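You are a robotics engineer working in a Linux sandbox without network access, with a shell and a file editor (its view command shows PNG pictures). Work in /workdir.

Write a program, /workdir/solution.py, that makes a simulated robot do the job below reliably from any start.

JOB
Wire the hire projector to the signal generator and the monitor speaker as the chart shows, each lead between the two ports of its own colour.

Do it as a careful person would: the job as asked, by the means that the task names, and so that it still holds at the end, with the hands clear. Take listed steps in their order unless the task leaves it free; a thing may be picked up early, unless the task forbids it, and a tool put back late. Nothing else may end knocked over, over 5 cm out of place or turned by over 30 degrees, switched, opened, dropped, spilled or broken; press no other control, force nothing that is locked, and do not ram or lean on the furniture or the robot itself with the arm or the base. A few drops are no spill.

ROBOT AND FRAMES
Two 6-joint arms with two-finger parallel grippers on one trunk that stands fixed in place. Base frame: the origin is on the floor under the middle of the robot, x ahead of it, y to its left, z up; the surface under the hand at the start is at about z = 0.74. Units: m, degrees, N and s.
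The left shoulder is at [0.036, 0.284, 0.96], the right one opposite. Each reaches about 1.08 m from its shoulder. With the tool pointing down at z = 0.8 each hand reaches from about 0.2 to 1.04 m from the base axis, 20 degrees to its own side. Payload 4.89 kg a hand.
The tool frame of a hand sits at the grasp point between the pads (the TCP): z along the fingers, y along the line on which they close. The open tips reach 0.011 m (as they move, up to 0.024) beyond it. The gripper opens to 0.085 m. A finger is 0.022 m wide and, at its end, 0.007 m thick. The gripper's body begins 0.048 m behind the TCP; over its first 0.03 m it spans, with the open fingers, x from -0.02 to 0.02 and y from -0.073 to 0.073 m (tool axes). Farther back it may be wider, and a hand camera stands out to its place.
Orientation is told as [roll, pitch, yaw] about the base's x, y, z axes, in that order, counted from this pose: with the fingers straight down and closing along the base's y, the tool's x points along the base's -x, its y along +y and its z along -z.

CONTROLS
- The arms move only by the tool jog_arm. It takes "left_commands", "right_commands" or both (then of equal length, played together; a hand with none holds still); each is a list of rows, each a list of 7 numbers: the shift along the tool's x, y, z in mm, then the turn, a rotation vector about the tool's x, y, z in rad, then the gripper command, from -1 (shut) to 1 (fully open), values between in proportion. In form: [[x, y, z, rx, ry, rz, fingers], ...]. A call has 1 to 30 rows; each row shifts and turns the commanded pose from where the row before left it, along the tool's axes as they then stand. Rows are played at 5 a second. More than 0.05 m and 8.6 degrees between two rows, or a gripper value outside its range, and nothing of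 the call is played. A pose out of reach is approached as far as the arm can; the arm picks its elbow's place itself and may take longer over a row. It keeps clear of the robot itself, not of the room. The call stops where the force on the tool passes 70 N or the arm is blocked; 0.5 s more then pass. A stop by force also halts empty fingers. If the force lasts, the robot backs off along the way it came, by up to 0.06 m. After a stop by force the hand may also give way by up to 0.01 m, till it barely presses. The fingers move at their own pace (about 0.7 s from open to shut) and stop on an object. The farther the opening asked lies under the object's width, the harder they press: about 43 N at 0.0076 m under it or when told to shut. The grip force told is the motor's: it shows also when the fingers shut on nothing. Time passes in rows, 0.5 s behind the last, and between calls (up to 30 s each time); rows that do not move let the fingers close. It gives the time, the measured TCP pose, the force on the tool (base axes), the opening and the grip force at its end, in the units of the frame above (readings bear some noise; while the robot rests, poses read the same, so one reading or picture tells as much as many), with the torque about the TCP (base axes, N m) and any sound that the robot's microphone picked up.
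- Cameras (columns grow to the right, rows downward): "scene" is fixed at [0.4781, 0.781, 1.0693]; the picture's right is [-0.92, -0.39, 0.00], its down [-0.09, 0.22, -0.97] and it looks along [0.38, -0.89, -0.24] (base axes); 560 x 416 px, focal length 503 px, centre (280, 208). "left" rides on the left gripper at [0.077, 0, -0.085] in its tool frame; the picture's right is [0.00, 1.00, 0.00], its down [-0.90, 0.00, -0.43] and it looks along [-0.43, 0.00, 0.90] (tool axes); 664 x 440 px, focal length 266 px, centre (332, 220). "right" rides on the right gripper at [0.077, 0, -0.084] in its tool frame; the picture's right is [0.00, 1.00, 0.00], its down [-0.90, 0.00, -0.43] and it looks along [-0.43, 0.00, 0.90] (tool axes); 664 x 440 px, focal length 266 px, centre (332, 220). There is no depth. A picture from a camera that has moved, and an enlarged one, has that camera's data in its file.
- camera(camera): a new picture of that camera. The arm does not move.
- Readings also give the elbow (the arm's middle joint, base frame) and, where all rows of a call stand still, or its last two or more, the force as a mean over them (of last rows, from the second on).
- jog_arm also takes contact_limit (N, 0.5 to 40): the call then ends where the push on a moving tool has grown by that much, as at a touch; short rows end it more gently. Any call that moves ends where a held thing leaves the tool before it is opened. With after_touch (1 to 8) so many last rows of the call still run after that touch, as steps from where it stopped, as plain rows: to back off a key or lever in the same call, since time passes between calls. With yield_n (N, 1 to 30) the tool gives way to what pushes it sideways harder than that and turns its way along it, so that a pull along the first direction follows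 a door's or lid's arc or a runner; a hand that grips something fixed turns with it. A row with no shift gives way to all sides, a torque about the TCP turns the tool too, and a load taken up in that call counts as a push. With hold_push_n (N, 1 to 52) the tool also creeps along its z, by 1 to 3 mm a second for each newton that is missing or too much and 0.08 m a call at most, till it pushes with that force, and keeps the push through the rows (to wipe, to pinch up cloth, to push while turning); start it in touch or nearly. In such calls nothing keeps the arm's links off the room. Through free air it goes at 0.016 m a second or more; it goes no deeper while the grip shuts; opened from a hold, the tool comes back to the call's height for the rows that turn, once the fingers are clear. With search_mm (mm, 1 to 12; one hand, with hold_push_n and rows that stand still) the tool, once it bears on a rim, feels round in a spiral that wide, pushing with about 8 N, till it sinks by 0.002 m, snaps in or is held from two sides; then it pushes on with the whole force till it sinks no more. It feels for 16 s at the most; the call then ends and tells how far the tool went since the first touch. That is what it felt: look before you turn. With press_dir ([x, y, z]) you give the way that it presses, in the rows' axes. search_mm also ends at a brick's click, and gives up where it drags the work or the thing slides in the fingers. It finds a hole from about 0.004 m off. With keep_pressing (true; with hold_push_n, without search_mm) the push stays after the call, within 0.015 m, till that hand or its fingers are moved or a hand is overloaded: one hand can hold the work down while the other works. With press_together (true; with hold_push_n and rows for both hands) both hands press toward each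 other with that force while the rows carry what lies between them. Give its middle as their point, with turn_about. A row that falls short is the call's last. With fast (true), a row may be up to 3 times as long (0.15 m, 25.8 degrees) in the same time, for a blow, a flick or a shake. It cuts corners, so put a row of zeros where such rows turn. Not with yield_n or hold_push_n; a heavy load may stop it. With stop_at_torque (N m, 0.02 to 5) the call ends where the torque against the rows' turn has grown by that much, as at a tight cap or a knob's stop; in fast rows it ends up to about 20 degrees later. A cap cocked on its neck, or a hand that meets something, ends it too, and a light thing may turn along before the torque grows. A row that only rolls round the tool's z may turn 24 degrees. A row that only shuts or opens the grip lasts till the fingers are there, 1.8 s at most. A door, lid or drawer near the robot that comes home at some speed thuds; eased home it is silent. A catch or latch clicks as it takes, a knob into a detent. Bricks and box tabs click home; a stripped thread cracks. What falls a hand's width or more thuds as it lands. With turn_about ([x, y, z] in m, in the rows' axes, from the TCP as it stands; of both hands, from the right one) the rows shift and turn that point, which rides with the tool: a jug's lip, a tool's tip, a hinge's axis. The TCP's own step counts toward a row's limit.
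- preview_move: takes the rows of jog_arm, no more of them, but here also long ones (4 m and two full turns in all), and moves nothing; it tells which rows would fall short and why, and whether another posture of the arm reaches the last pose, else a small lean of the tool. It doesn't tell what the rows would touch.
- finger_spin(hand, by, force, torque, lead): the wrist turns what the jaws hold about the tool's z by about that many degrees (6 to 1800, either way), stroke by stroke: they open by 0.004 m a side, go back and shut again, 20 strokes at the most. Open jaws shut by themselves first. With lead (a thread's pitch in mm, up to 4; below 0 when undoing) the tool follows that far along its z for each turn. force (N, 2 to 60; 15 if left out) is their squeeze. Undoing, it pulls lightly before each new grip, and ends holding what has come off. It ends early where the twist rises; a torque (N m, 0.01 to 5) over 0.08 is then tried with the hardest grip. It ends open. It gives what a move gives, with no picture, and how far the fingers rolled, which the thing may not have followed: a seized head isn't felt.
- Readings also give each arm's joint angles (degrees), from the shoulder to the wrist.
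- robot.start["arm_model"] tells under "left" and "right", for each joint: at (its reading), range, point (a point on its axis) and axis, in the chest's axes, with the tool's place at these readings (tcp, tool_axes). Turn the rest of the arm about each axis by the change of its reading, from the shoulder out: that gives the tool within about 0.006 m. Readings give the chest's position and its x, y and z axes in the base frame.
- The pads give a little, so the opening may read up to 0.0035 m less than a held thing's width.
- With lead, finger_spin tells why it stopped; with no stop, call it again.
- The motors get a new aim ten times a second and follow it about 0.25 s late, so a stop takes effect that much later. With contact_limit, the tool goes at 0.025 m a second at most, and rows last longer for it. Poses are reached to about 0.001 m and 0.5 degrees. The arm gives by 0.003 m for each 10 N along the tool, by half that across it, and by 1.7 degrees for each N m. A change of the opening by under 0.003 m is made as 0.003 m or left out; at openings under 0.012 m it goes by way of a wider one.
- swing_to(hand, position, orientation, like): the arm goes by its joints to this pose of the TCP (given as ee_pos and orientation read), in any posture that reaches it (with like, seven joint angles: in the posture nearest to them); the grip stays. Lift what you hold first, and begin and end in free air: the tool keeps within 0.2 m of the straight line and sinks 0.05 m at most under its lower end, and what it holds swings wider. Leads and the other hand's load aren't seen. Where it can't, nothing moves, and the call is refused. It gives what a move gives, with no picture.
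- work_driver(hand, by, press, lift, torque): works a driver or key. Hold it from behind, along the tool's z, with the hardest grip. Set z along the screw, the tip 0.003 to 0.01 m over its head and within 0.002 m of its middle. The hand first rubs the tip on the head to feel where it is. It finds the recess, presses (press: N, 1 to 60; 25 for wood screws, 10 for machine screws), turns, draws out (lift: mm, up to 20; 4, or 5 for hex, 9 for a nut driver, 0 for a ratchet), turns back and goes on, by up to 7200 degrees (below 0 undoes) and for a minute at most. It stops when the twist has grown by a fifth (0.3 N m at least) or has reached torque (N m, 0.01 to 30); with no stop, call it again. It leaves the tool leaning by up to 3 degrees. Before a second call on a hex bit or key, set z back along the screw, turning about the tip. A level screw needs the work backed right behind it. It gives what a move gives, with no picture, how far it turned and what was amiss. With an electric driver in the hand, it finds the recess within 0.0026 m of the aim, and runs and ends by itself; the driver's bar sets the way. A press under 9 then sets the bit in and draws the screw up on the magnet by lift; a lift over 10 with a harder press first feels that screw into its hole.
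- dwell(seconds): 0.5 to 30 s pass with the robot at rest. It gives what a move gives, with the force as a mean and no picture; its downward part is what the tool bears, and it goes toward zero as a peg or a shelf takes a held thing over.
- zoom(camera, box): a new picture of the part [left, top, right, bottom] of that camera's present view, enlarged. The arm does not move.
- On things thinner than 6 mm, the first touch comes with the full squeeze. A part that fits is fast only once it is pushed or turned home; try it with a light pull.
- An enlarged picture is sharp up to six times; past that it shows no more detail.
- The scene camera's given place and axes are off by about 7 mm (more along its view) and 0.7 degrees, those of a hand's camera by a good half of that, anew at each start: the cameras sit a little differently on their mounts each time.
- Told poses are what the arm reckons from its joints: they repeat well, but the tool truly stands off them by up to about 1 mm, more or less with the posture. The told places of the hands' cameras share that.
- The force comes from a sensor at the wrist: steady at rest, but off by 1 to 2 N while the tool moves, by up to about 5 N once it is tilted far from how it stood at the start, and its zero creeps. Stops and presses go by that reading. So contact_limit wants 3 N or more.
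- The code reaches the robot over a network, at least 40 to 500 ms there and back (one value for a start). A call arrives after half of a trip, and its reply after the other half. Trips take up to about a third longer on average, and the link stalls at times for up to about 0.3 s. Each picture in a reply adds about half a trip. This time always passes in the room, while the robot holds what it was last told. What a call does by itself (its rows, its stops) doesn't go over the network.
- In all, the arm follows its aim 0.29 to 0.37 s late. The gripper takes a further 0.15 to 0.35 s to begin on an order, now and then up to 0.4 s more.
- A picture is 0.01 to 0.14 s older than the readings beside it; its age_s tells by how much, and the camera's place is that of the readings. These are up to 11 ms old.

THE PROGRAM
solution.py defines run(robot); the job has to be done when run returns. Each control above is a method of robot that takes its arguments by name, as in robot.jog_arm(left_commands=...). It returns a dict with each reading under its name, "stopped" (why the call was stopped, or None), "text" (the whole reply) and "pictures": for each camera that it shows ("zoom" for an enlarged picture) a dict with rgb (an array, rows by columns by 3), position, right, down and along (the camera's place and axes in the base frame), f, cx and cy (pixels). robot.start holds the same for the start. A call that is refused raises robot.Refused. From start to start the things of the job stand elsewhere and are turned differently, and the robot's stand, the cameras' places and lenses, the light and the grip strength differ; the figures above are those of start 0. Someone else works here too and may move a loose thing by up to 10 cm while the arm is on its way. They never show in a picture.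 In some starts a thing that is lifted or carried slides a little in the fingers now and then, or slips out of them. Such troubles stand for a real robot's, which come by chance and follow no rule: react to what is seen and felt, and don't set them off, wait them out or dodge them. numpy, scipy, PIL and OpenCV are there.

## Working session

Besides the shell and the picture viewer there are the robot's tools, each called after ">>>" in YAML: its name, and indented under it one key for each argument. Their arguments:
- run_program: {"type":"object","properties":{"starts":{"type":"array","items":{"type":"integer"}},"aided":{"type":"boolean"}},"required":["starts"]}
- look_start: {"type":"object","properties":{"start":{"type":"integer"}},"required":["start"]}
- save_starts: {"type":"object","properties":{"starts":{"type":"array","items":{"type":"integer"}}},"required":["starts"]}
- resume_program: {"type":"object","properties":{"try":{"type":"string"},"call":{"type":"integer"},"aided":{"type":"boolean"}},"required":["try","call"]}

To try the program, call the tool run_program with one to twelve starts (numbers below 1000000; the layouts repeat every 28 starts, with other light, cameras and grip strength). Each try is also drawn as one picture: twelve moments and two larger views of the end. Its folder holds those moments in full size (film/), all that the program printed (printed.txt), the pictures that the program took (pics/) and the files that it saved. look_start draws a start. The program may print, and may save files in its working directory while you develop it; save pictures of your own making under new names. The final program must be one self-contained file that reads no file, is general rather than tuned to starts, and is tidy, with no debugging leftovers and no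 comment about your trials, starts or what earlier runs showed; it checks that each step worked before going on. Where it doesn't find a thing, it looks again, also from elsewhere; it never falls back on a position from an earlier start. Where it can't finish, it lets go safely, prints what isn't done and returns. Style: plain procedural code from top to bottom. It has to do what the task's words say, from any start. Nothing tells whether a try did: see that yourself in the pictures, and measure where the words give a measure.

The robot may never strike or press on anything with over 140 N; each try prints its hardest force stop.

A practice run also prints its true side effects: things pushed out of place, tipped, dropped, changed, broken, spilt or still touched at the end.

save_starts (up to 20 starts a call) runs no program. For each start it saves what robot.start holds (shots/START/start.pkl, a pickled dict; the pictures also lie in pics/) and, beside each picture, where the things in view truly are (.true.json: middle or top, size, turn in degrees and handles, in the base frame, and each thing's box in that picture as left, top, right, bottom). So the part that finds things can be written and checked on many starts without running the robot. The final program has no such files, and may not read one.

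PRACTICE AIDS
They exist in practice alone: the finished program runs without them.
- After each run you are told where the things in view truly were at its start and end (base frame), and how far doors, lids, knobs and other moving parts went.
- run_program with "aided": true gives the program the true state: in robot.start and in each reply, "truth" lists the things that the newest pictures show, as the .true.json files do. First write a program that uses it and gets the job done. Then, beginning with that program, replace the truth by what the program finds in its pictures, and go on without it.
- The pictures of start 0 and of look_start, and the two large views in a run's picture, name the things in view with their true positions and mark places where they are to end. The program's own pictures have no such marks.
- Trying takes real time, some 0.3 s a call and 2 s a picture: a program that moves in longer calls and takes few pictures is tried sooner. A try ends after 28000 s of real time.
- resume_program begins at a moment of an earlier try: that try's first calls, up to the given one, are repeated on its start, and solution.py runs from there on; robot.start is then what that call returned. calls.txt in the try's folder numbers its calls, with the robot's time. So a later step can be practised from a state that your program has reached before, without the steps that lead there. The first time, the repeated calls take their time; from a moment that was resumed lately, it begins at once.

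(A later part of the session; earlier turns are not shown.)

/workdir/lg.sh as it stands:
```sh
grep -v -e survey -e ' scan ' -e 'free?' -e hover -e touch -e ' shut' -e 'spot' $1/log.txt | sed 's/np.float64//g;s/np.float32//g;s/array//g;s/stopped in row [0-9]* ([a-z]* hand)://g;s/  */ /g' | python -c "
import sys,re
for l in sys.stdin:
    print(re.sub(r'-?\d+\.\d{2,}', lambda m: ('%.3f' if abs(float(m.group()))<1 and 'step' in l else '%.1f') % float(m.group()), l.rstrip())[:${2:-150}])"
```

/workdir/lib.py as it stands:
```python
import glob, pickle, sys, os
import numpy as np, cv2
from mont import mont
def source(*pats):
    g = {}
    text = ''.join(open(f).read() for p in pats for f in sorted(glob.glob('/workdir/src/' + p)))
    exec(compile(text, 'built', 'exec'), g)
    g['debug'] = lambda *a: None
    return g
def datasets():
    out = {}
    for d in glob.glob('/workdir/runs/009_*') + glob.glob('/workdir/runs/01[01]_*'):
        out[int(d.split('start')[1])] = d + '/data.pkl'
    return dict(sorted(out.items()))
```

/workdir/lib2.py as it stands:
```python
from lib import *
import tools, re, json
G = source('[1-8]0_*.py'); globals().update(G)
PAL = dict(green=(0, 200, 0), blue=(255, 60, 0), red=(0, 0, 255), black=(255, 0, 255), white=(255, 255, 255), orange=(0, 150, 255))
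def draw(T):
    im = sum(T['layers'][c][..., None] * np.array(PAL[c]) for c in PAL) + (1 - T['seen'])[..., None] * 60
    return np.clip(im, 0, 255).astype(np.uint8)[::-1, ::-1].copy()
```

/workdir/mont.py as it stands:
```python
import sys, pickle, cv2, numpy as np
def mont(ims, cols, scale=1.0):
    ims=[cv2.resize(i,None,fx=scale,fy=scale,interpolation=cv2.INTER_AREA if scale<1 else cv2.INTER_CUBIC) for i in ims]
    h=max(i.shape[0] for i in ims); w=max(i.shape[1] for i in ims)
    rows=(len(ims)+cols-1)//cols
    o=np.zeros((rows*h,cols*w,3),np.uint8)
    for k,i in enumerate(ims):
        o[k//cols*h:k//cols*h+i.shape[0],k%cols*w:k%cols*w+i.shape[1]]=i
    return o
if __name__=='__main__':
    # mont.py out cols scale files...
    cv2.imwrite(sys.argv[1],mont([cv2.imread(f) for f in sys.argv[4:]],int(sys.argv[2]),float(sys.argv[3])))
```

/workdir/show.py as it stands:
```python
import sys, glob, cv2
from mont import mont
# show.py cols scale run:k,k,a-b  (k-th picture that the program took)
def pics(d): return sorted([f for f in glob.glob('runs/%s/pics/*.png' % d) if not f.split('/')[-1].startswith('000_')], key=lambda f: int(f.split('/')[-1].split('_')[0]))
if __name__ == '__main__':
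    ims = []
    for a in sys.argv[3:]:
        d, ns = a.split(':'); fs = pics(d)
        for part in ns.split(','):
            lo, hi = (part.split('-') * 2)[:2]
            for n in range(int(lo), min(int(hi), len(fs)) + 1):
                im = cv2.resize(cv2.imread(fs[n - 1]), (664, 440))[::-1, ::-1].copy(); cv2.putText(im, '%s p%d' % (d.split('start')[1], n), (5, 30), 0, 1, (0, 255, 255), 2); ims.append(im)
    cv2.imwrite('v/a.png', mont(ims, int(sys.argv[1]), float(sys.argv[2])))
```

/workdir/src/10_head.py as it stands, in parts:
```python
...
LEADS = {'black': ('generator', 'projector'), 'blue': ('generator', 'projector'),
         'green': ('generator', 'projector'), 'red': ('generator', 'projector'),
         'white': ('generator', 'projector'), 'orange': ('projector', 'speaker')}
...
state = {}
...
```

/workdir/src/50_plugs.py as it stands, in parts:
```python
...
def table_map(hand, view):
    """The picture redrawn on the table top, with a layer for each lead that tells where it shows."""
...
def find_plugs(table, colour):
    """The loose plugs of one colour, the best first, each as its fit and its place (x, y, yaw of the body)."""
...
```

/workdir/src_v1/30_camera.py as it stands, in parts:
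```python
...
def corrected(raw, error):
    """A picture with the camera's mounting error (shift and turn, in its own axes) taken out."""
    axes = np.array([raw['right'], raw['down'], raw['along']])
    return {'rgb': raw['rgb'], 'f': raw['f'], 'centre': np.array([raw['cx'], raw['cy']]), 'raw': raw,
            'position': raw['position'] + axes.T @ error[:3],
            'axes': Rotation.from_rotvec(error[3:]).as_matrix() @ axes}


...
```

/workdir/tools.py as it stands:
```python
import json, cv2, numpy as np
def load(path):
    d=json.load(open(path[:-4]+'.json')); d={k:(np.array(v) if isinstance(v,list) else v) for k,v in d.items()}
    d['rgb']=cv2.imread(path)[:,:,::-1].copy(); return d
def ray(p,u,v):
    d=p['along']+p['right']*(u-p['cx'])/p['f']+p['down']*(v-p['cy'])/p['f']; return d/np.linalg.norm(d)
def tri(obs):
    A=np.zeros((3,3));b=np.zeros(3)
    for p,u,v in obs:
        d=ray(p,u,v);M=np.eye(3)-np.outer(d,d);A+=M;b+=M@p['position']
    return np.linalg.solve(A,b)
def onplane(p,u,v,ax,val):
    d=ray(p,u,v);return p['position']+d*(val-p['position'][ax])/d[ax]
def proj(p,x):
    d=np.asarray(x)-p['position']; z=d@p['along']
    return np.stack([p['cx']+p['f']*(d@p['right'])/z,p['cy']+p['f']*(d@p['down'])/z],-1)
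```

```bash
cd /workdir; for s in 43 44 28 55; do echo == $s; grep survey runs/017_start$s/log.txt | sed 's/array//g;s/  */ /g' | cut -c1-330; done; for s in 44 28 55; do echo == $s; sh lg.sh runs/017_start$s 200 | grep -v -e inspect -e ' probe' -e ' met ' | grep -v 'push.*\*' | cut -c1-140; done
```

```text
== 43
[23 p8] survey left 46 0.04138 [ 2.3484 1.1109 -1.888 -5.0741 -5.6435 1.6488] 0.783 {'generator': ([ 0.8801, 0.2953, -0.0001]), 'projector': ([0.8799, 0.0543, 0.0002])}
[52 p16] survey right 36 0.04188 [ 0.8025 0.2647 -2.4371 8.3594 -0.5591 -5.7623] 0.7817 {'generator': ([ 0.8801, 0.2953, -0.0001]), 'projector': ([ 0.879 , 0.0525, -0.0016]), 'speaker': ([ 0.8723, -0.3036, -0. ])}
== 44
[19 p8] survey left 45 0.054 [-1.1976 -1.386 -2.8428 1.1571 11.5225 1.8176] 0.7822 {'generator': ([0.869 , 0.3914, 0.008 ]), 'projector': ([0.8789, 0.1537, 0.0028])}
[41 p16] survey right 38 0.08732 [-1.2544 -3.2331 3.3708 -2.5488 -1.1736 -8.0729] 0.7815 {'generator': ([0.869 , 0.3914, 0.008 ]), 'projector': ([0.8795, 0.1545, 0.0018]), 'speaker': ([ 0.8744, -0.199 , -0. ])}
== 28
[22 p8] survey left 46 0.08336 [-1.7925 2.2446 -9.469 -0.7408 1.5736 -1.941 ] 0.7832 {'generator': ([0.8798, 0.2935, 0.0004]), 'projector': ([0.8798, 0.0526, 0.0006])}
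[48 p16] survey right 36 0.06958 [-2.4119 2.4271 -2.336 -5.7692 6.2975 -7.8364] 0.7818 {'generator': ([0.8798, 0.2935, 0.0004]), 'projector': ([0.88 , 0.054 , 0.0001]), 'speaker': ([ 0.88, -0.31, 0. ])}
== 55
[26 p8] survey left 49 0.04591 [-0.7312 -4.3197 -2.9136 -0.6553 3.0803 -5.9572] 0.7819 {'generator': ([0.8715, 0.3917, 0.0455]), 'projector': ([0.8797, 0.153 , 0.0001])}
[52 p16] survey right 38 0.02762 [-3.049 -2.2395 -2.5641 -3.8093 6.0232 -4.0242] 0.781 {'generator': ([0.8715, 0.3917, 0.0455]), 'projector': ([ 0.8795, 0.1544, -0.0009]), 'speaker': ([ 0.8715, -0.2033, -0. ])}
== 44
[60 p21] step green black (([ 0.826, 0.136, -0.049]), 'generator', False) ('left', 0.012, 0.008, False)
[84 p25] step green black (([ 0.822, 0.077, -0.104]), 'projector', True) ('left', 0.012, 0.008, False)
[96 p27] hole [ 1.0 -0.8 0. ] aim [0. 0. 0.]
[110 p27] home green projector left {'snap'} [ 1.6 1.1 -0.6 ] [ -0.1 -14.6 0.2]
[115 p28] step green black (([0.712, 0.218, 0.657]), 'generator', False) ('left', 0.004, 0.040, False)
[141 p31] step black None (([0.811, 0.291, 0.027]), 'generator', True) ('left', 0.021, 0.008, False)
[152 p33] hole [0.8 0.0 0. ] aim [-0.0 0.5 -0.3 ]
[167 p33] home black generator left {'snap'} [ 2.1 0.6 -0.1 ] [ -0.2 -14.9 0.3]
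[171 p34] step black None (([0.815, 0.232, 0.000]), 'projector', True) ('left', 0.021, 0.008, False)
[184 p36] hole [-1.3 0.3 0. ] aim [-0.0 0.8 -0.3 ]
[199 p36] home black projector left {'snap'} [ 1.0 -0.0 0.1 ] [ 0.1 -14.6 -0.2]
[205 p37] step blue None (([0.719, 0.384, 0.307]), 'generator', True) ('left', 0.012, 0.008, False)
[217 p39] hole [-0.8 -0.3 0. ] aim [-0.0 0.8 -0.3 ]
[232 p39] home blue generator left {'snap'} [3.1 0.2 1.4 ] [ 0. -14.9 0.5]
[239 p41] step blue None (([ 0.780, 0.296, -0.175]), 'projector', True) ('left', 0.012, 0.008, False)
[251 p43] hole [-0.9 -0.1 0. ] aim [-0.0 0.9 0.4]
[268 p43] home blue projector left {'snap'} [ 1.1 0.1 -1.0] [ 0. -14.7 -0.1]
[273 p44] step green None (([0.652, 0.211, 0.705]), 'generator', True) ('left', 0.012, 0.008, False)
[287 p46] hole [-3.0 -0.1 0. ] aim [-0.0 1.0 -0.1]
[302 p46] home green generator left {'snap'} [ 1.7 0.3 -0.0] [ -0.1 -14.7 0.2]
[307 p47] step red None (([ 0.779, 0.028, -0.190]), 'generator', False) ('left', 0.012, 0.008, False)
[332 p51] step red None (([ 0.768, -0.029, -0.278]), 'projector', True) ('left', 0.012, 0.008, False)
[344 p53] hole [-0.8 -0.1 0. ] aim [-0.0 1.1 -0.1]
[359 p53] home red projector left {'snap'} [ 1.5 -0.2 -0.2] [ 0. -14.5 0.3]
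[364 p54] step red None (([0.669, 0.190, 1.2]), 'generator', True) ('left', 0.012, 0.008, False)
[378 p56] hole [-1.6 0.1 0. ] aim [-0.0 1.0 -0.2]
[391 p56] home red generator left {'snap'} [ 1.5 -0.0 -0.3] [ 0. -14.7 0.4]
[399 p57] step white None (([ 0.828, -0.147, -0.118]), 'generator', False) ('right', 0.012, 0.008, False)
[423 p61] step white None (([ 0.820, -0.205, -0.223]), 'projector', True) ('right', 0.012, 0.008, False)
[436 p63] hole [-1.9 0.7 0. ] aim [0. 0. 0.]
[450 p63] home white projector right {'snap'} [ 2.6 -0.2 -0.1 ] [ 0. -14.5 0.4]
[461 p64] step white None (([0.674, 0.015, 1.3]), 'generator', True) ('left', 0.012, 0.008, False)
[476 p66] hole [-0.2 -0.1 0. ] aim [-0.0 1.0 -0.3]
[490 p66] home white generator left {'snap'} [ 1.9 -0.0 -0.2] [ 0.1 -14.6 0.4]
[499 p67] step orange None (([ 0.788, -0.282, 0.228]), 'projector', False) ('right', 0.012, 0.008, False)
[523 p71] step orange None (([ 0.799, -0.338, -0.309]), 'speaker', True) ('right', 0.012, 0.011, False)
[537 p73] hole [0.3 0.2 0. ] aim [ 0.0 -0.1 -0.1 ]
[552 p73] home orange speaker right {'snap'} [ 3.1 -0.0 -0.6 ] [ -0.3 -23.7 0.2]
[556 p74] step orange None (([ 0.678, -0.124 , 1.1]), 'projector', True) ('right', 0.012, 0.008, False)
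[570 p76] hole [-2.0 0.2 0. ] aim [ 0.0 -0.1 -0.3 ]
[586 p76] home orange projector right {'snap'} [ 0.8 -0.5 -0.3 ] [ 0. -14.8 0.3]
[594 p77] follow generator 1.0 [-1.6 0. 0. ] 0
[600 p79] follow projector 1.0 [-0.7 -0.7 0. ] 0
[609 p81] follow speaker 1.0 [-0.7 0. 0. ] 0
== 28
[71 p21] step green black (([ 0.809 , 0.030 , -0.101]), 'projector', True) ('left', 0.012, 0.008, False)
[85 p23] hole [ 2.2 -1.2 0. ] aim [0. 0. 0.]
[106 p23] home green projector left {'snap'} [3.7 1.2 1.3 ] [ 0. -14.4 -0.2]
[110 p24] step green black (([ 0.825, 0.096, -0.191]), 'generator', False) ('left', 0.012, 0.008, False)
[137 p28] step black None (([ 0.812, 0.198 , -0.476]), 'generator', True) ('left', 0.021, 0.008, False)
[150 p30] hole [2.4 0.0 0. ] aim [-0. 0.6 0.7 ]
[172 p30] search [4.1 1.3 0.1] [-1.6 0.1 1.2] [ 1.2 -12.3 -0.8] set()
[183 p30] home black generator left {'snap'} [ 1.1 1.0 -0.9 ] [ 0.1 -14.7 -0.5]
[188 p31] step black None (([ 0.785, 0.144, -0.450]), 'projector', True) ('left', 0.021, 0.008, False)
[203 p33] hole [-2.9 0.1 0. ] aim [-0.0 1.1 0.2 ]
[219 p33] home black projector left {'snap'} [ 0.9 0.1 -0.9 ] [ -0.3 -14.9 0. ]
[226 p34] step blue None (([ 0.740, 0.288, -0.091]), 'generator', True) ('left', 0.012, 0.008, False)
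[239 p36] hole [-0.8 -0.1 0. ] aim [-0.0 1.2 -0.3]
[258 p36] home blue generator left {'snap'} [ 2.6 -0.0 1.2] [ 0.3 -14.7 0. ]
[266 p38] step blue None (([ 0.765, 0.187, -0.577 ]), 'projector', True) ('left', 0.012, 0.008, False)
[280 p40] hole [-0.3 0.1 0. ] aim [-0.0 1.2 0.3]
[297 p40] home blue projector left {'snap'} [ 2.2 -0.0 -0.6] [ -0.1 -14.8 -0.1]
[302 p41] step green None (([0.672, 0.115, 1.2]), 'generator', True) ('left', 0.012, 0.008, False)
[318 p43] hole [-2.0 -0.1 0. ] aim [-0.0 1.1 0.0]
[334 p43] home green generator left {'snap'} [-1.2 0.3 0.1] [ -0.1 -14.6 -0.2]
[344 p44] step red None (([ 0.812, -0.112, -0.054]), 'generator', False) ('right', 0.012, 0.008, False)
[372 p48] step red None (([ 0.797, -0.165, -0.380]), 'projector', True) ('right', 0.012, 0.008, False)
[386 p50] hole [-3.9 1.4 0. ] aim [0. 0. 0.]
[406 p50] home red projector right {'snap'} [ 4.3 -0.3 0.8 ] [ 0.4 -14.5 0.1]
[416 p51] step red None (([0.670, 0.055, 1.2]), 'generator', True) ('left', 0.012, 0.008, False)
[432 p53] hole [-0.2 0.1 0. ] aim [-0.0 1.3 0.1]
[448 p53] home red generator left {'snap'} [-1.2 -0.3 -0.4] [ 0.1 -14.6 -0.1]
[457 p54] step white None (([ 0.817, -0.222, -0.197]), 'generator', False) ('right', 0.012, 0.008, False)
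[485 p58] step white None (([ 0.802, -0.266, -0.432]), 'projector', True) ('right', 0.012, 0.008, False)
[499 p60] hole [-3.7 -0.3 0. ] aim [ 0. -0.1 0.4 ]
[519 p60] home white projector right {'snap'} [ 3.5 0.0 -1.2 ] [ 0.2 -14.5 0.1]
[529 p61] step white None (([ 0.684, -0.045, 1.2 ]), 'generator', True) ('left', 0.012, 0.008, False)
[544 p63] hole [-0.2 0.0 0. ] aim [-0.0 1.2 -0.1]
[561 p63] home white generator left {'snap'} [ 1.1 -0.1 0.0] [ -0.2 -14.5 0.1]
[571 p64] step orange None (([ 0.788, -0.376, 0.441]), 'projector', False) ('right', 0.012, 0.008, False)
[598 p68] step orange None (([ 0.811, -0.427, -0.247]), 'speaker', True) ('right', 0.012, 0.011, False)
[611 p70] hole [ 0.1 -0.1 0. ] aim [ 0. -0.1 -0.2 ]
[630 p70] home orange speaker right {'snap'} [ 3.1 0.2 -0.2 ] [ -0.1 -23.6 0. ]
[635 p71] step orange None (([ 0.679, -0.223, 1.1]), 'projector', True) ('right', 0.012, 0.008, False)
[650 p73] hole [-3.4 -0.1 0. ] aim [ 0. -0.0 -0.3 ]
[666 p73] home orange projector right {'snap'} [ 2.2 -0.2 -0.3 ] [ 0. -15.1 0.2]
[675 p74] follow generator 1.0 [-0.7 0. 0. ] 0.7
[686 p76] follow projector 1.0 [-0.7 0. 0. ] 0
[692 p78] follow speaker 0.9 [-0.7 0. 0. ] 0
== 55
[75 p21] step green black (([ 0.795 , 0.134, -0.050]), 'generator', False) ('left', 0.012, 0.008, False)
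[103 p25] step green black (([0.771, 0.077, 0.144]), 'projector', True) ('left', 0.012, 0.008, False)
[117 p27] hole [ 1.8 -1.6 0. ] aim [0. 0. 0.]
[137 p27] home green projector left {'snap'} [ 1.8 1.5 -0.3 ] [ -0.3 -14.2 -0.1]
[142 p28] step black None (([0.778 , 0.239, 0.028]), 'generator', True) ('left', 0.021, 0.008, False)
[156 p30] hole [ 1.6 -0.1 0. ] aim [ 0.0 0.7 -0.1 ]
[173 p30] push 0.0:2,2,0 0.8:7,0,1 1.5:11,1,2 2.2:16,-0,3 3.7:17,-0,2 3.9:21,-0,3 6.1:22,0,1 6.2:27,-1,1 [-27. -1.2 1.4]
[178 p30] home black generator left set() [-1.9 0.2 0.3 ] [ -0.2 -14.6 2.8]
[186 p30] behind [-26.4 -1.4 -1.3] 9.9
[201 p31] step black None (([ 0.780, 0.179, -0.218]), 'projector', True) ('left', 0.021, 0.008, False)
[216 p33] hole [-0.9 0.1 0. ] aim [-0.0 0.9 0.0 ]
[233 p33] home black projector left {'snap'} [ 0.7 -0.0 -0.0 ] [ 0.3 -14.5 0. ]
[239 p34] step blue None (([0.777, 0.391, 0.615]), 'generator', True) ('left', 0.012, 0.008, False)
[255 p36] hole [2.1 1.2 0. ] aim [-0.0 0.9 0.0]
[273 p36] home blue generator left {'snap'} [-0.5 0.7 -0.8] [ -0.1 -14.9 2.5]
[277 p37] step blue None (([0.816, 0.340, 0.634]), 'projector', True) ('left', 0.004, 0.040, False)
[302 p38] HEARD jog_arm ['heard: thud']
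[306 p40] step blue None (([ 0.746, 0.237, -0.766]), 'projector', True) ('left', 0.004, 0.040, False)
[335 p43] step blue None (([ 0.665, 0.214, -0.825 ]), 'projector', True) ('left', 0.004, 0.040, False)
[364 p46] step blue None (([ 0.696, 0.244 , -0.568]), 'projector', True) ('left', 0.012, 0.008, False)
[379 p48] hole [-0.8 -0.1 0. ] aim [-0.0 1.2 -0.4]
[396 p48] home blue projector left {'snap', 'thud'} [ 1.7 0.3 -0.3] [ 0.1 -14.7 -0.7]
[402 p49] step green None (([0.668, 0.179, 1.8]), 'generator', True) ('left', 0.012, 0.008, False)
[419 p51] hole [0.1 0.1 0. ] aim [-0.0 1.3 -0.5]
[440 p51] home green generator left {'snap', 'thud'} [ 1.1 0.8 -0.2] [ 0.1 -14.4 2.5]
[447 p52] step red None (([0.785, 0.011, 0.379]), 'generator', False) ('left', 0.012, 0.008, False)
[477 p56] step red None (([ 0.806, -0.043, -0.171]), 'projector', True) ('left', 0.012, 0.008, False)
[491 p58] hole [-1.7 0.1 0. ] aim [-0.0 1.7 -0.6]
[511 p58] home red projector left {'snap', 'thud'} [ 1.4 -0.4 0.2] [ 0. -14.4 -0.5]
[516 p59] step red None (([0.670, 0.158 , 1.2]), 'generator', True) ('left', 0.012, 0.008, False)
[532 p61] hole [0.0 1.0 0. ] aim [-0.0 1.5 -0.5]
[550 p61] home red generator left {'snap', 'thud'} [-0.6 -0.1 0.0] [ -0.3 -14.7 2.3]
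[560 p62] step white None (([ 0.775 , -0.143, 0.208]), 'generator', False) ('right', 0.012, 0.008, False)
[589 p66] step white None (([ 0.785, -0.199 , -0.342]), 'projector', True) ('right', 0.012, 0.008, False)
[604 p68] hole [-3.0 1.7 0. ] aim [0. 0. 0.]
[625 p68] home white projector right {'snap', 'thud'} [ 3.8 -0.9 -0.7 ] [ -0.1 -15.1 0.1]
[637 p69] step white None (([0.679, 0.033, 1.3]), 'generator', True) ('left', 0.012, 0.008, False)
[654 p71] hole [-0.7 0.1 0. ] aim [-0.0 1.5 -0.5]
[673 p71] home white generator left {'snap', 'thud'} [-0.9 -0.4 -0.1] [ 0. -14.5 2.5]
[683 p72] step orange None (([ 0.750, -0.264, 0.154]), 'projector', False) ('right', 0.012, 0.008, False)
[710 p76] step orange None (([ 0.758, -0.319 , -0.350]), 'speaker', True) ('right', 0.012, 0.011, False)
[724 p78] hole [0.0 0.0 0. ] aim [-0.0 -0.5 -0.3 ]
[742 p78] home orange speaker right {'snap', 'thud'} [ 2.1 -0.7 -0.2 ] [ 0.3 -23.8 0.3]
[747 p79] step orange None (([ 0.681, -0.106, 1.0]), 'projector', True) ('right', 0.012, 0.008, False)
[763 p81] hole [-2.2 0.0 0. ] aim [-0.0 -0.8 -0.5 ]
[783 p81] home orange projector right {'snap', 'thud'} [ 2.2 -0.7 -0.6 ] [ 0.5 -14.4 -0.3]
[794 p82] follow generator 1.0 [0.7 0. 0. ] 0
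[800 p84] follow projector 0.9 [ 0. -2.3 0. ] 0
[811 p86] follow speaker 0.8 [0.7 0. 0. ] 0
```

```bash
cd /workdir; grep -a -A8 'p77\]' runs/017_start43/log.txt | head -12 | cut -c1-200; sed -n '/p37\]/,/p46\]/p' runs/017_start55/log.txt | sed 's/array//g;s/  */ /g' | cut -c1-170; python show.py 3 0.8 017_start43:77,78,92 017_start55:37,40,43
```

```text
[666 p77]    free? white [ 0.6831 -0.0264  1.2074] 0 0
[666 p77] step white None (array([ 0.6831, -0.0264,  1.2074]), 'generator', True) ('left', 0.012, 0.007997038133351213, False)
[672 p78]    hover [  1.4368 103.75  ]
[672 p78] TROUBLE the white plug is no longer where it was seen
[679 p79] follow generator 0.9761 [-2.3  0.   0. ] 0
[682 p80] inspect generator green 0.9572 [3 3 2 2 3 4 5 5 6 8 9 9 9 9 9 9 9 9 0 0 0 0 0 0 0 0 0 0 0 0 0]
[682 p80] inspect generator blue 0.9576 [3 3 3 3 3 4 5 6 6 8 9 9 9 9 9 9 9 9 0 0 0 0 0 0 0 0 0 0 0 0 0]
[682 p80] inspect generator red 0.9579 [3 3 3 3 3 4 5 5 6 8 9 9 9 9 9 9 9 9 0 0 0 0 0 0 0 0 0 0 0 0 0]
[682 p80] inspect generator black 0.9583 [1 1 1 1 1 2 3 3 3 5 9 9 9 9 9 9 9 9 0 0 0 0 0 0 0 0 0 0 0 0 0]
[689 p81] follow projector 0.9789 [-1.6  0.   0. ] 0
[277 p37] free? blue [0.8164 0.3397 0.6343] 43.81 34.16
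[277 p37] step blue None (([0.8164, 0.3397, 0.6343]), 'projector', True) ('left', 0.004, 0.04, False)
[280 p38] spot [0.7074 0.3297 0. ] wish [0.6774 0.3397] 8.175
[288 p38] touch [-0.4723 0.0881 0.9 ]
[291 p38] shut 2.9 28.7 765.2
[302 p38] HEARD jog_arm ['heard: thud']
[306 p40] free? blue [ 0.7458 0.2373 -0.7657] 0.1877 17.25
[306 p40] step blue None (([ 0.7458, 0.2373, -0.7657]), 'projector', True) ('left', 0.004, 0.04, False)
[308 p41] spot [0.6774 0.2373 0. ] wish [0.6774 0.2373] 0.2923
[316 p41] touch [-0.6408 -0.1867 0.9 ]
[319 p41] shut 3.1 28.9 765.4
[335 p43] free? blue [ 0.6655 0.2145 -0.825 ] 24.83 5.386
[335 p43] step blue None (([ 0.6655, 0.2145, -0.825 ]), 'projector', True) ('left', 0.004, 0.04, False)
[338 p44] spot [0.6974 0.2645 0. ] wish [0.6774 0.2145] 6.114
[345 p44] touch [-0.2856 0.242 1. ]
[348 p44] shut 3.1 28.9 765.3
[364 p46] free? blue [ 0.6963 0.244 -0.5681] 0 0
```

View /workdir/v/a.png

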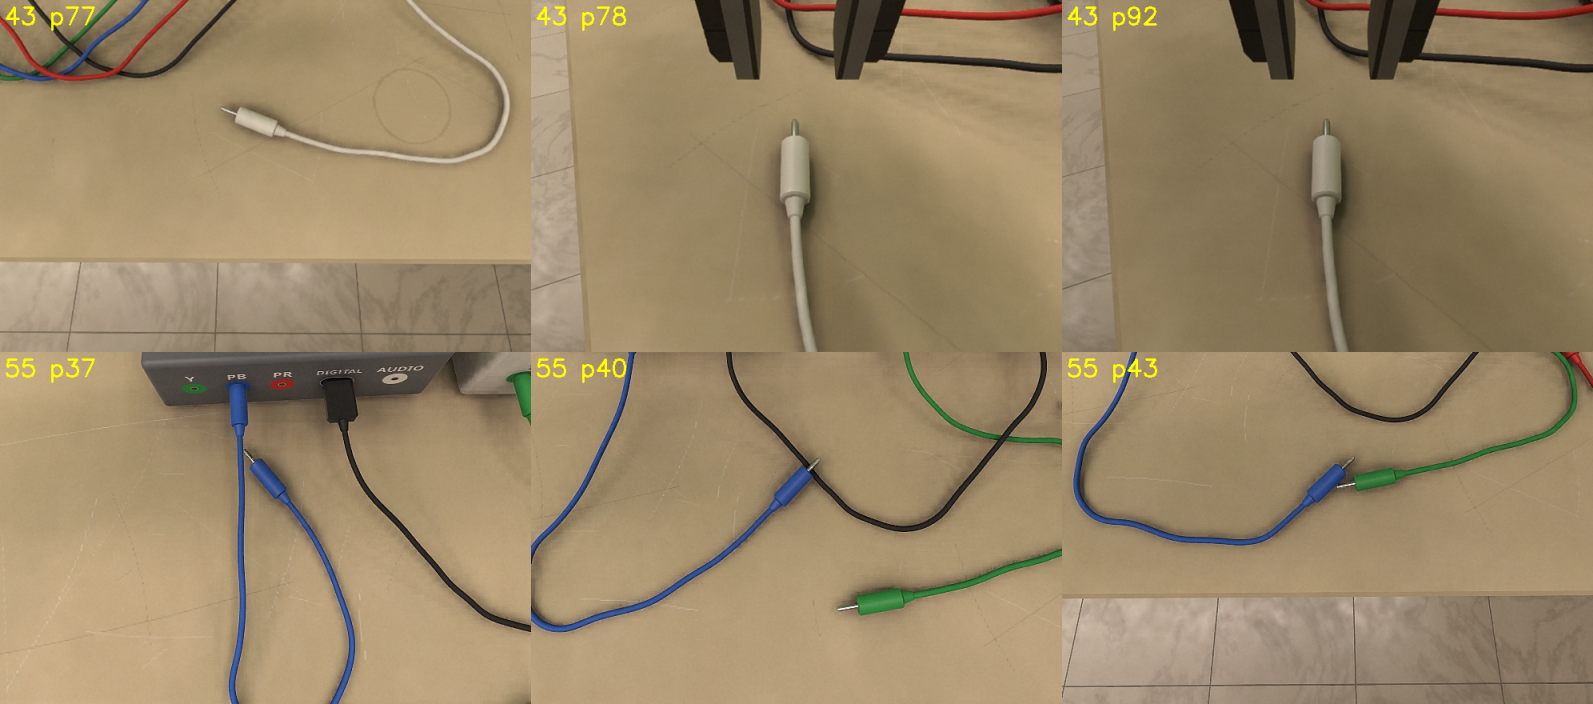

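```bash
cd /workdir; cat t_one.py; cat show.py; ls runs/017_start43/pics | sed -n 150,165p
```

```text
from lib2 import *
def offline(path, hand='left', panels=None):
    raw = tools.load(path); v = corrected(raw, np.zeros(6))
    R = tool_axes(0, 0); p = v['position'] - R @ np.array([0.077, 0, -0.085])
    state.clear(); state.update(seated=set(), panels=panels or {}, port_z=0.782, reply={hand + '_ee_pos': p, hand + '_orientation': [0, 0, 0], hand + '_finger_gap': 0.02})
    return v, table_map(hand, v)
if __name__ == '__main__':
    ims = []
    for f in sys.argv[1:]:
        v, T = offline(f)
        for c in LEADS: print(c, [(p.round(3), round(plug_fit(T, c, p), 2)) for _, p in find_plugs(T, c)])
        ims.append(cv2.resize(draw(T), (664, 440)))
    cv2.imwrite('v/a.png', mont(ims, 2, 1))
import sys, glob, cv2
from mont import mont
# show.py cols scale run:k,k,a-b  (k-th picture that the program took)
def pics(d): return sorted([f for f in glob.glob('runs/%s/pics/*.png' % d) if not f.split('/')[-1].startswith('000_')], key=lambda f: int(f.split('/')[-1].split('_')[0]))
if __name__ == '__main__':
    ims = []
    for a in sys.argv[3:]:
        d, ns = a.split(':'); fs = pics(d)
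        for part in ns.split(','):
            lo, hi = (part.split('-') * 2)[:2]
            for n in range(int(lo), min(int(hi), len(fs)) + 1):
                im = cv2.resize(cv2.imread(fs[n - 1]), (664, 440))[::-1, ::-1].copy(); cv2.putText(im, '%s p%d' % (d.split('start')[1], n), (5, 30), 0, 1, (0, 255, 255), 2); ims.append(im)
    cv2.imwrite('v/a.png', mont(ims, int(sys.argv[1]), float(sys.argv[2])))
399_zoom.png
409_zoom.json
409_zoom.png
411_zoom.json
411_zoom.png
414_zoom.json
414_zoom.png
420_zoom.json
420_zoom.png
440_zoom.json
440_zoom.png
442_zoom.json
442_zoom.png
446_zoom.json
446_zoom.png
448_zoom.json
```

```bash
cd /workdir; cat lib2.py | head -50; cat > t_w.py <<'E'
from t_one import *
import show
for spec in sys.argv[1:]:
    d, n = spec.split(':'); f = show.pics(d)[int(n) - 1]
    raw = tools.load(f); rgb = raw['rgb'].astype(float)
    im = rgb[::-1, ::-1]
    H, W = im.shape[:2]
    print(spec, im.shape)
    for name, (u, v) in {'plug': (264/531, 165/352), 'plugL': (255/531, 165/352), 'plugR': (274/531, 165/352), 'tableL': (220/531, 165/352), 'tableR': (330/531, 165/352), 'cable': (266/531, 260/352)}.items():
        p = im[int(v*H)-2:int(v*H)+3, int(u*W)-2:int(u*W)+3].reshape(-1, 3).mean(0); l = np.log(p + 8)
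        print(name, p.round(), round(l.mean(), 2), round(l[0]-l[1], 3), round(l[2]-l[1], 3))
E
python t_w.py 017_start43:78; python show.py 3 0.8 017_start55:37-42
```

```text
from lib import *
import tools, re, json
G = source('[1-8]0_*.py'); globals().update(G)
PAL = dict(green=(0, 200, 0), blue=(255, 60, 0), red=(0, 0, 255), black=(255, 0, 255), white=(255, 255, 255), orange=(0, 150, 255))
def draw(T):
    im = sum(T['layers'][c][..., None] * np.array(PAL[c]) for c in PAL) + (1 - T['seen'])[..., None] * 60
    return np.clip(im, 0, 255).astype(np.uint8)[::-1, ::-1].copy()
017_start43:78 (440, 664, 3)
plug [178. 168. 146.] 5.14 0.057 -0.132
plugL [182. 170. 149.] 5.16 0.064 -0.131
plugR [145. 138. 111.] 4.93 0.049 -0.206
tableL [151. 133. 101.] 4.9 0.116 -0.262
tableR [149. 131.  94.] 4.87 0.12 -0.313
cable [173. 163. 141.] 5.12 0.057 -0.135
```

View /workdir/v/a.png

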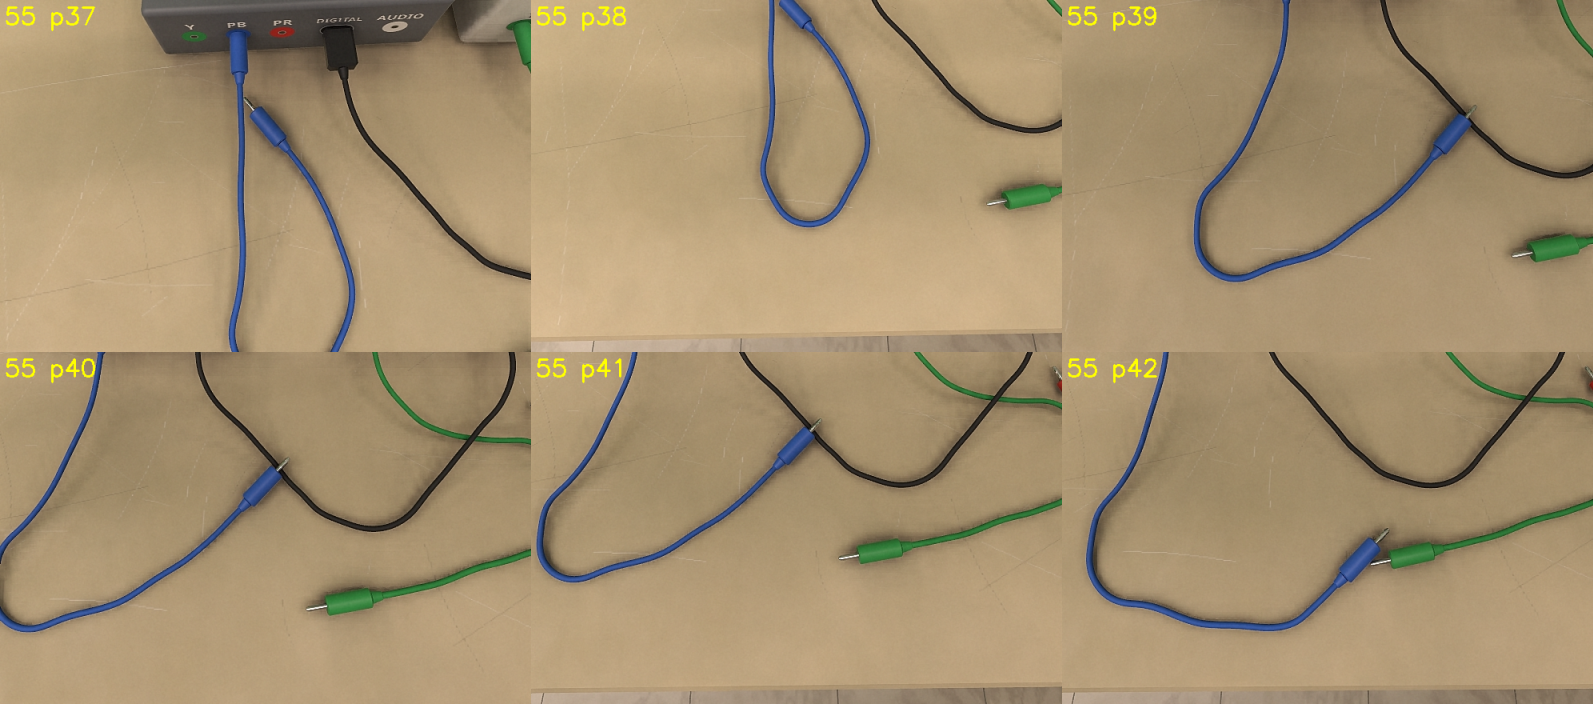

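```bash
cd /workdir; cat > t_one.py <<'E'
from lib2 import *
import show
def offline(path, hand='left', panels=None, gap=0.023):
    raw = tools.load(path); v = corrected(raw, np.zeros(6))
    M = np.array([[0, 1, 0], [-0.90, 0, -0.43], [-0.43, 0, 0.90]]); M /= np.linalg.norm(M, axis=1)[:, None]
    R = v['axes'].T @ M; p = v['position'] - R @ np.array([0.077, 0, -0.085])
    e = Rotation.from_matrix(R @ np.diag([-1., 1, -1])).as_euler('xyz', degrees=True)
    state.clear(); state.update(seated=set(), panels=panels or {}, port_z=0.782, reply={hand + '_ee_pos': p, hand + '_orientation': e, hand + '_finger_gap': gap})
    return v, table_map(hand, v)
def path_of(spec):
    if ':' not in spec: return spec
    d, n = spec.split(':'); return show.pics(d)[int(n) - 1]
if __name__ == '__main__':
    ims = []
    for f in sys.argv[1:]:
        v, T = offline(path_of(f))
        for c in LEADS: print(c, [(p.round(3), round(s, 2)) for s, p in find_plugs(T, c)])
        im = draw(T); k = 440 / max(im.shape[0], im.shape[1] * 440 / 664); im = cv2.resize(im, None, fx=k, fy=k)
        ims.append(cv2.copyMakeBorder(im, 0, max(440 - im.shape[0], 0), 0, max(664 - im.shape[1], 0), 0)[:440, :664])
    cv2.imwrite('v/a.png', mont(ims, 2, 1))
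E
python t_one.py 017_start43:78 017_start43:77
```

```text
black []
blue []
green []
red []
white []
orange []
black []
blue [(array([0.732, 0.11 , 2.469]), np.float64(0.49))]
green []
red []
white [(array([ 0.684, -0.03 ,  1.205]), np.float64(0.9))]
orange []
```

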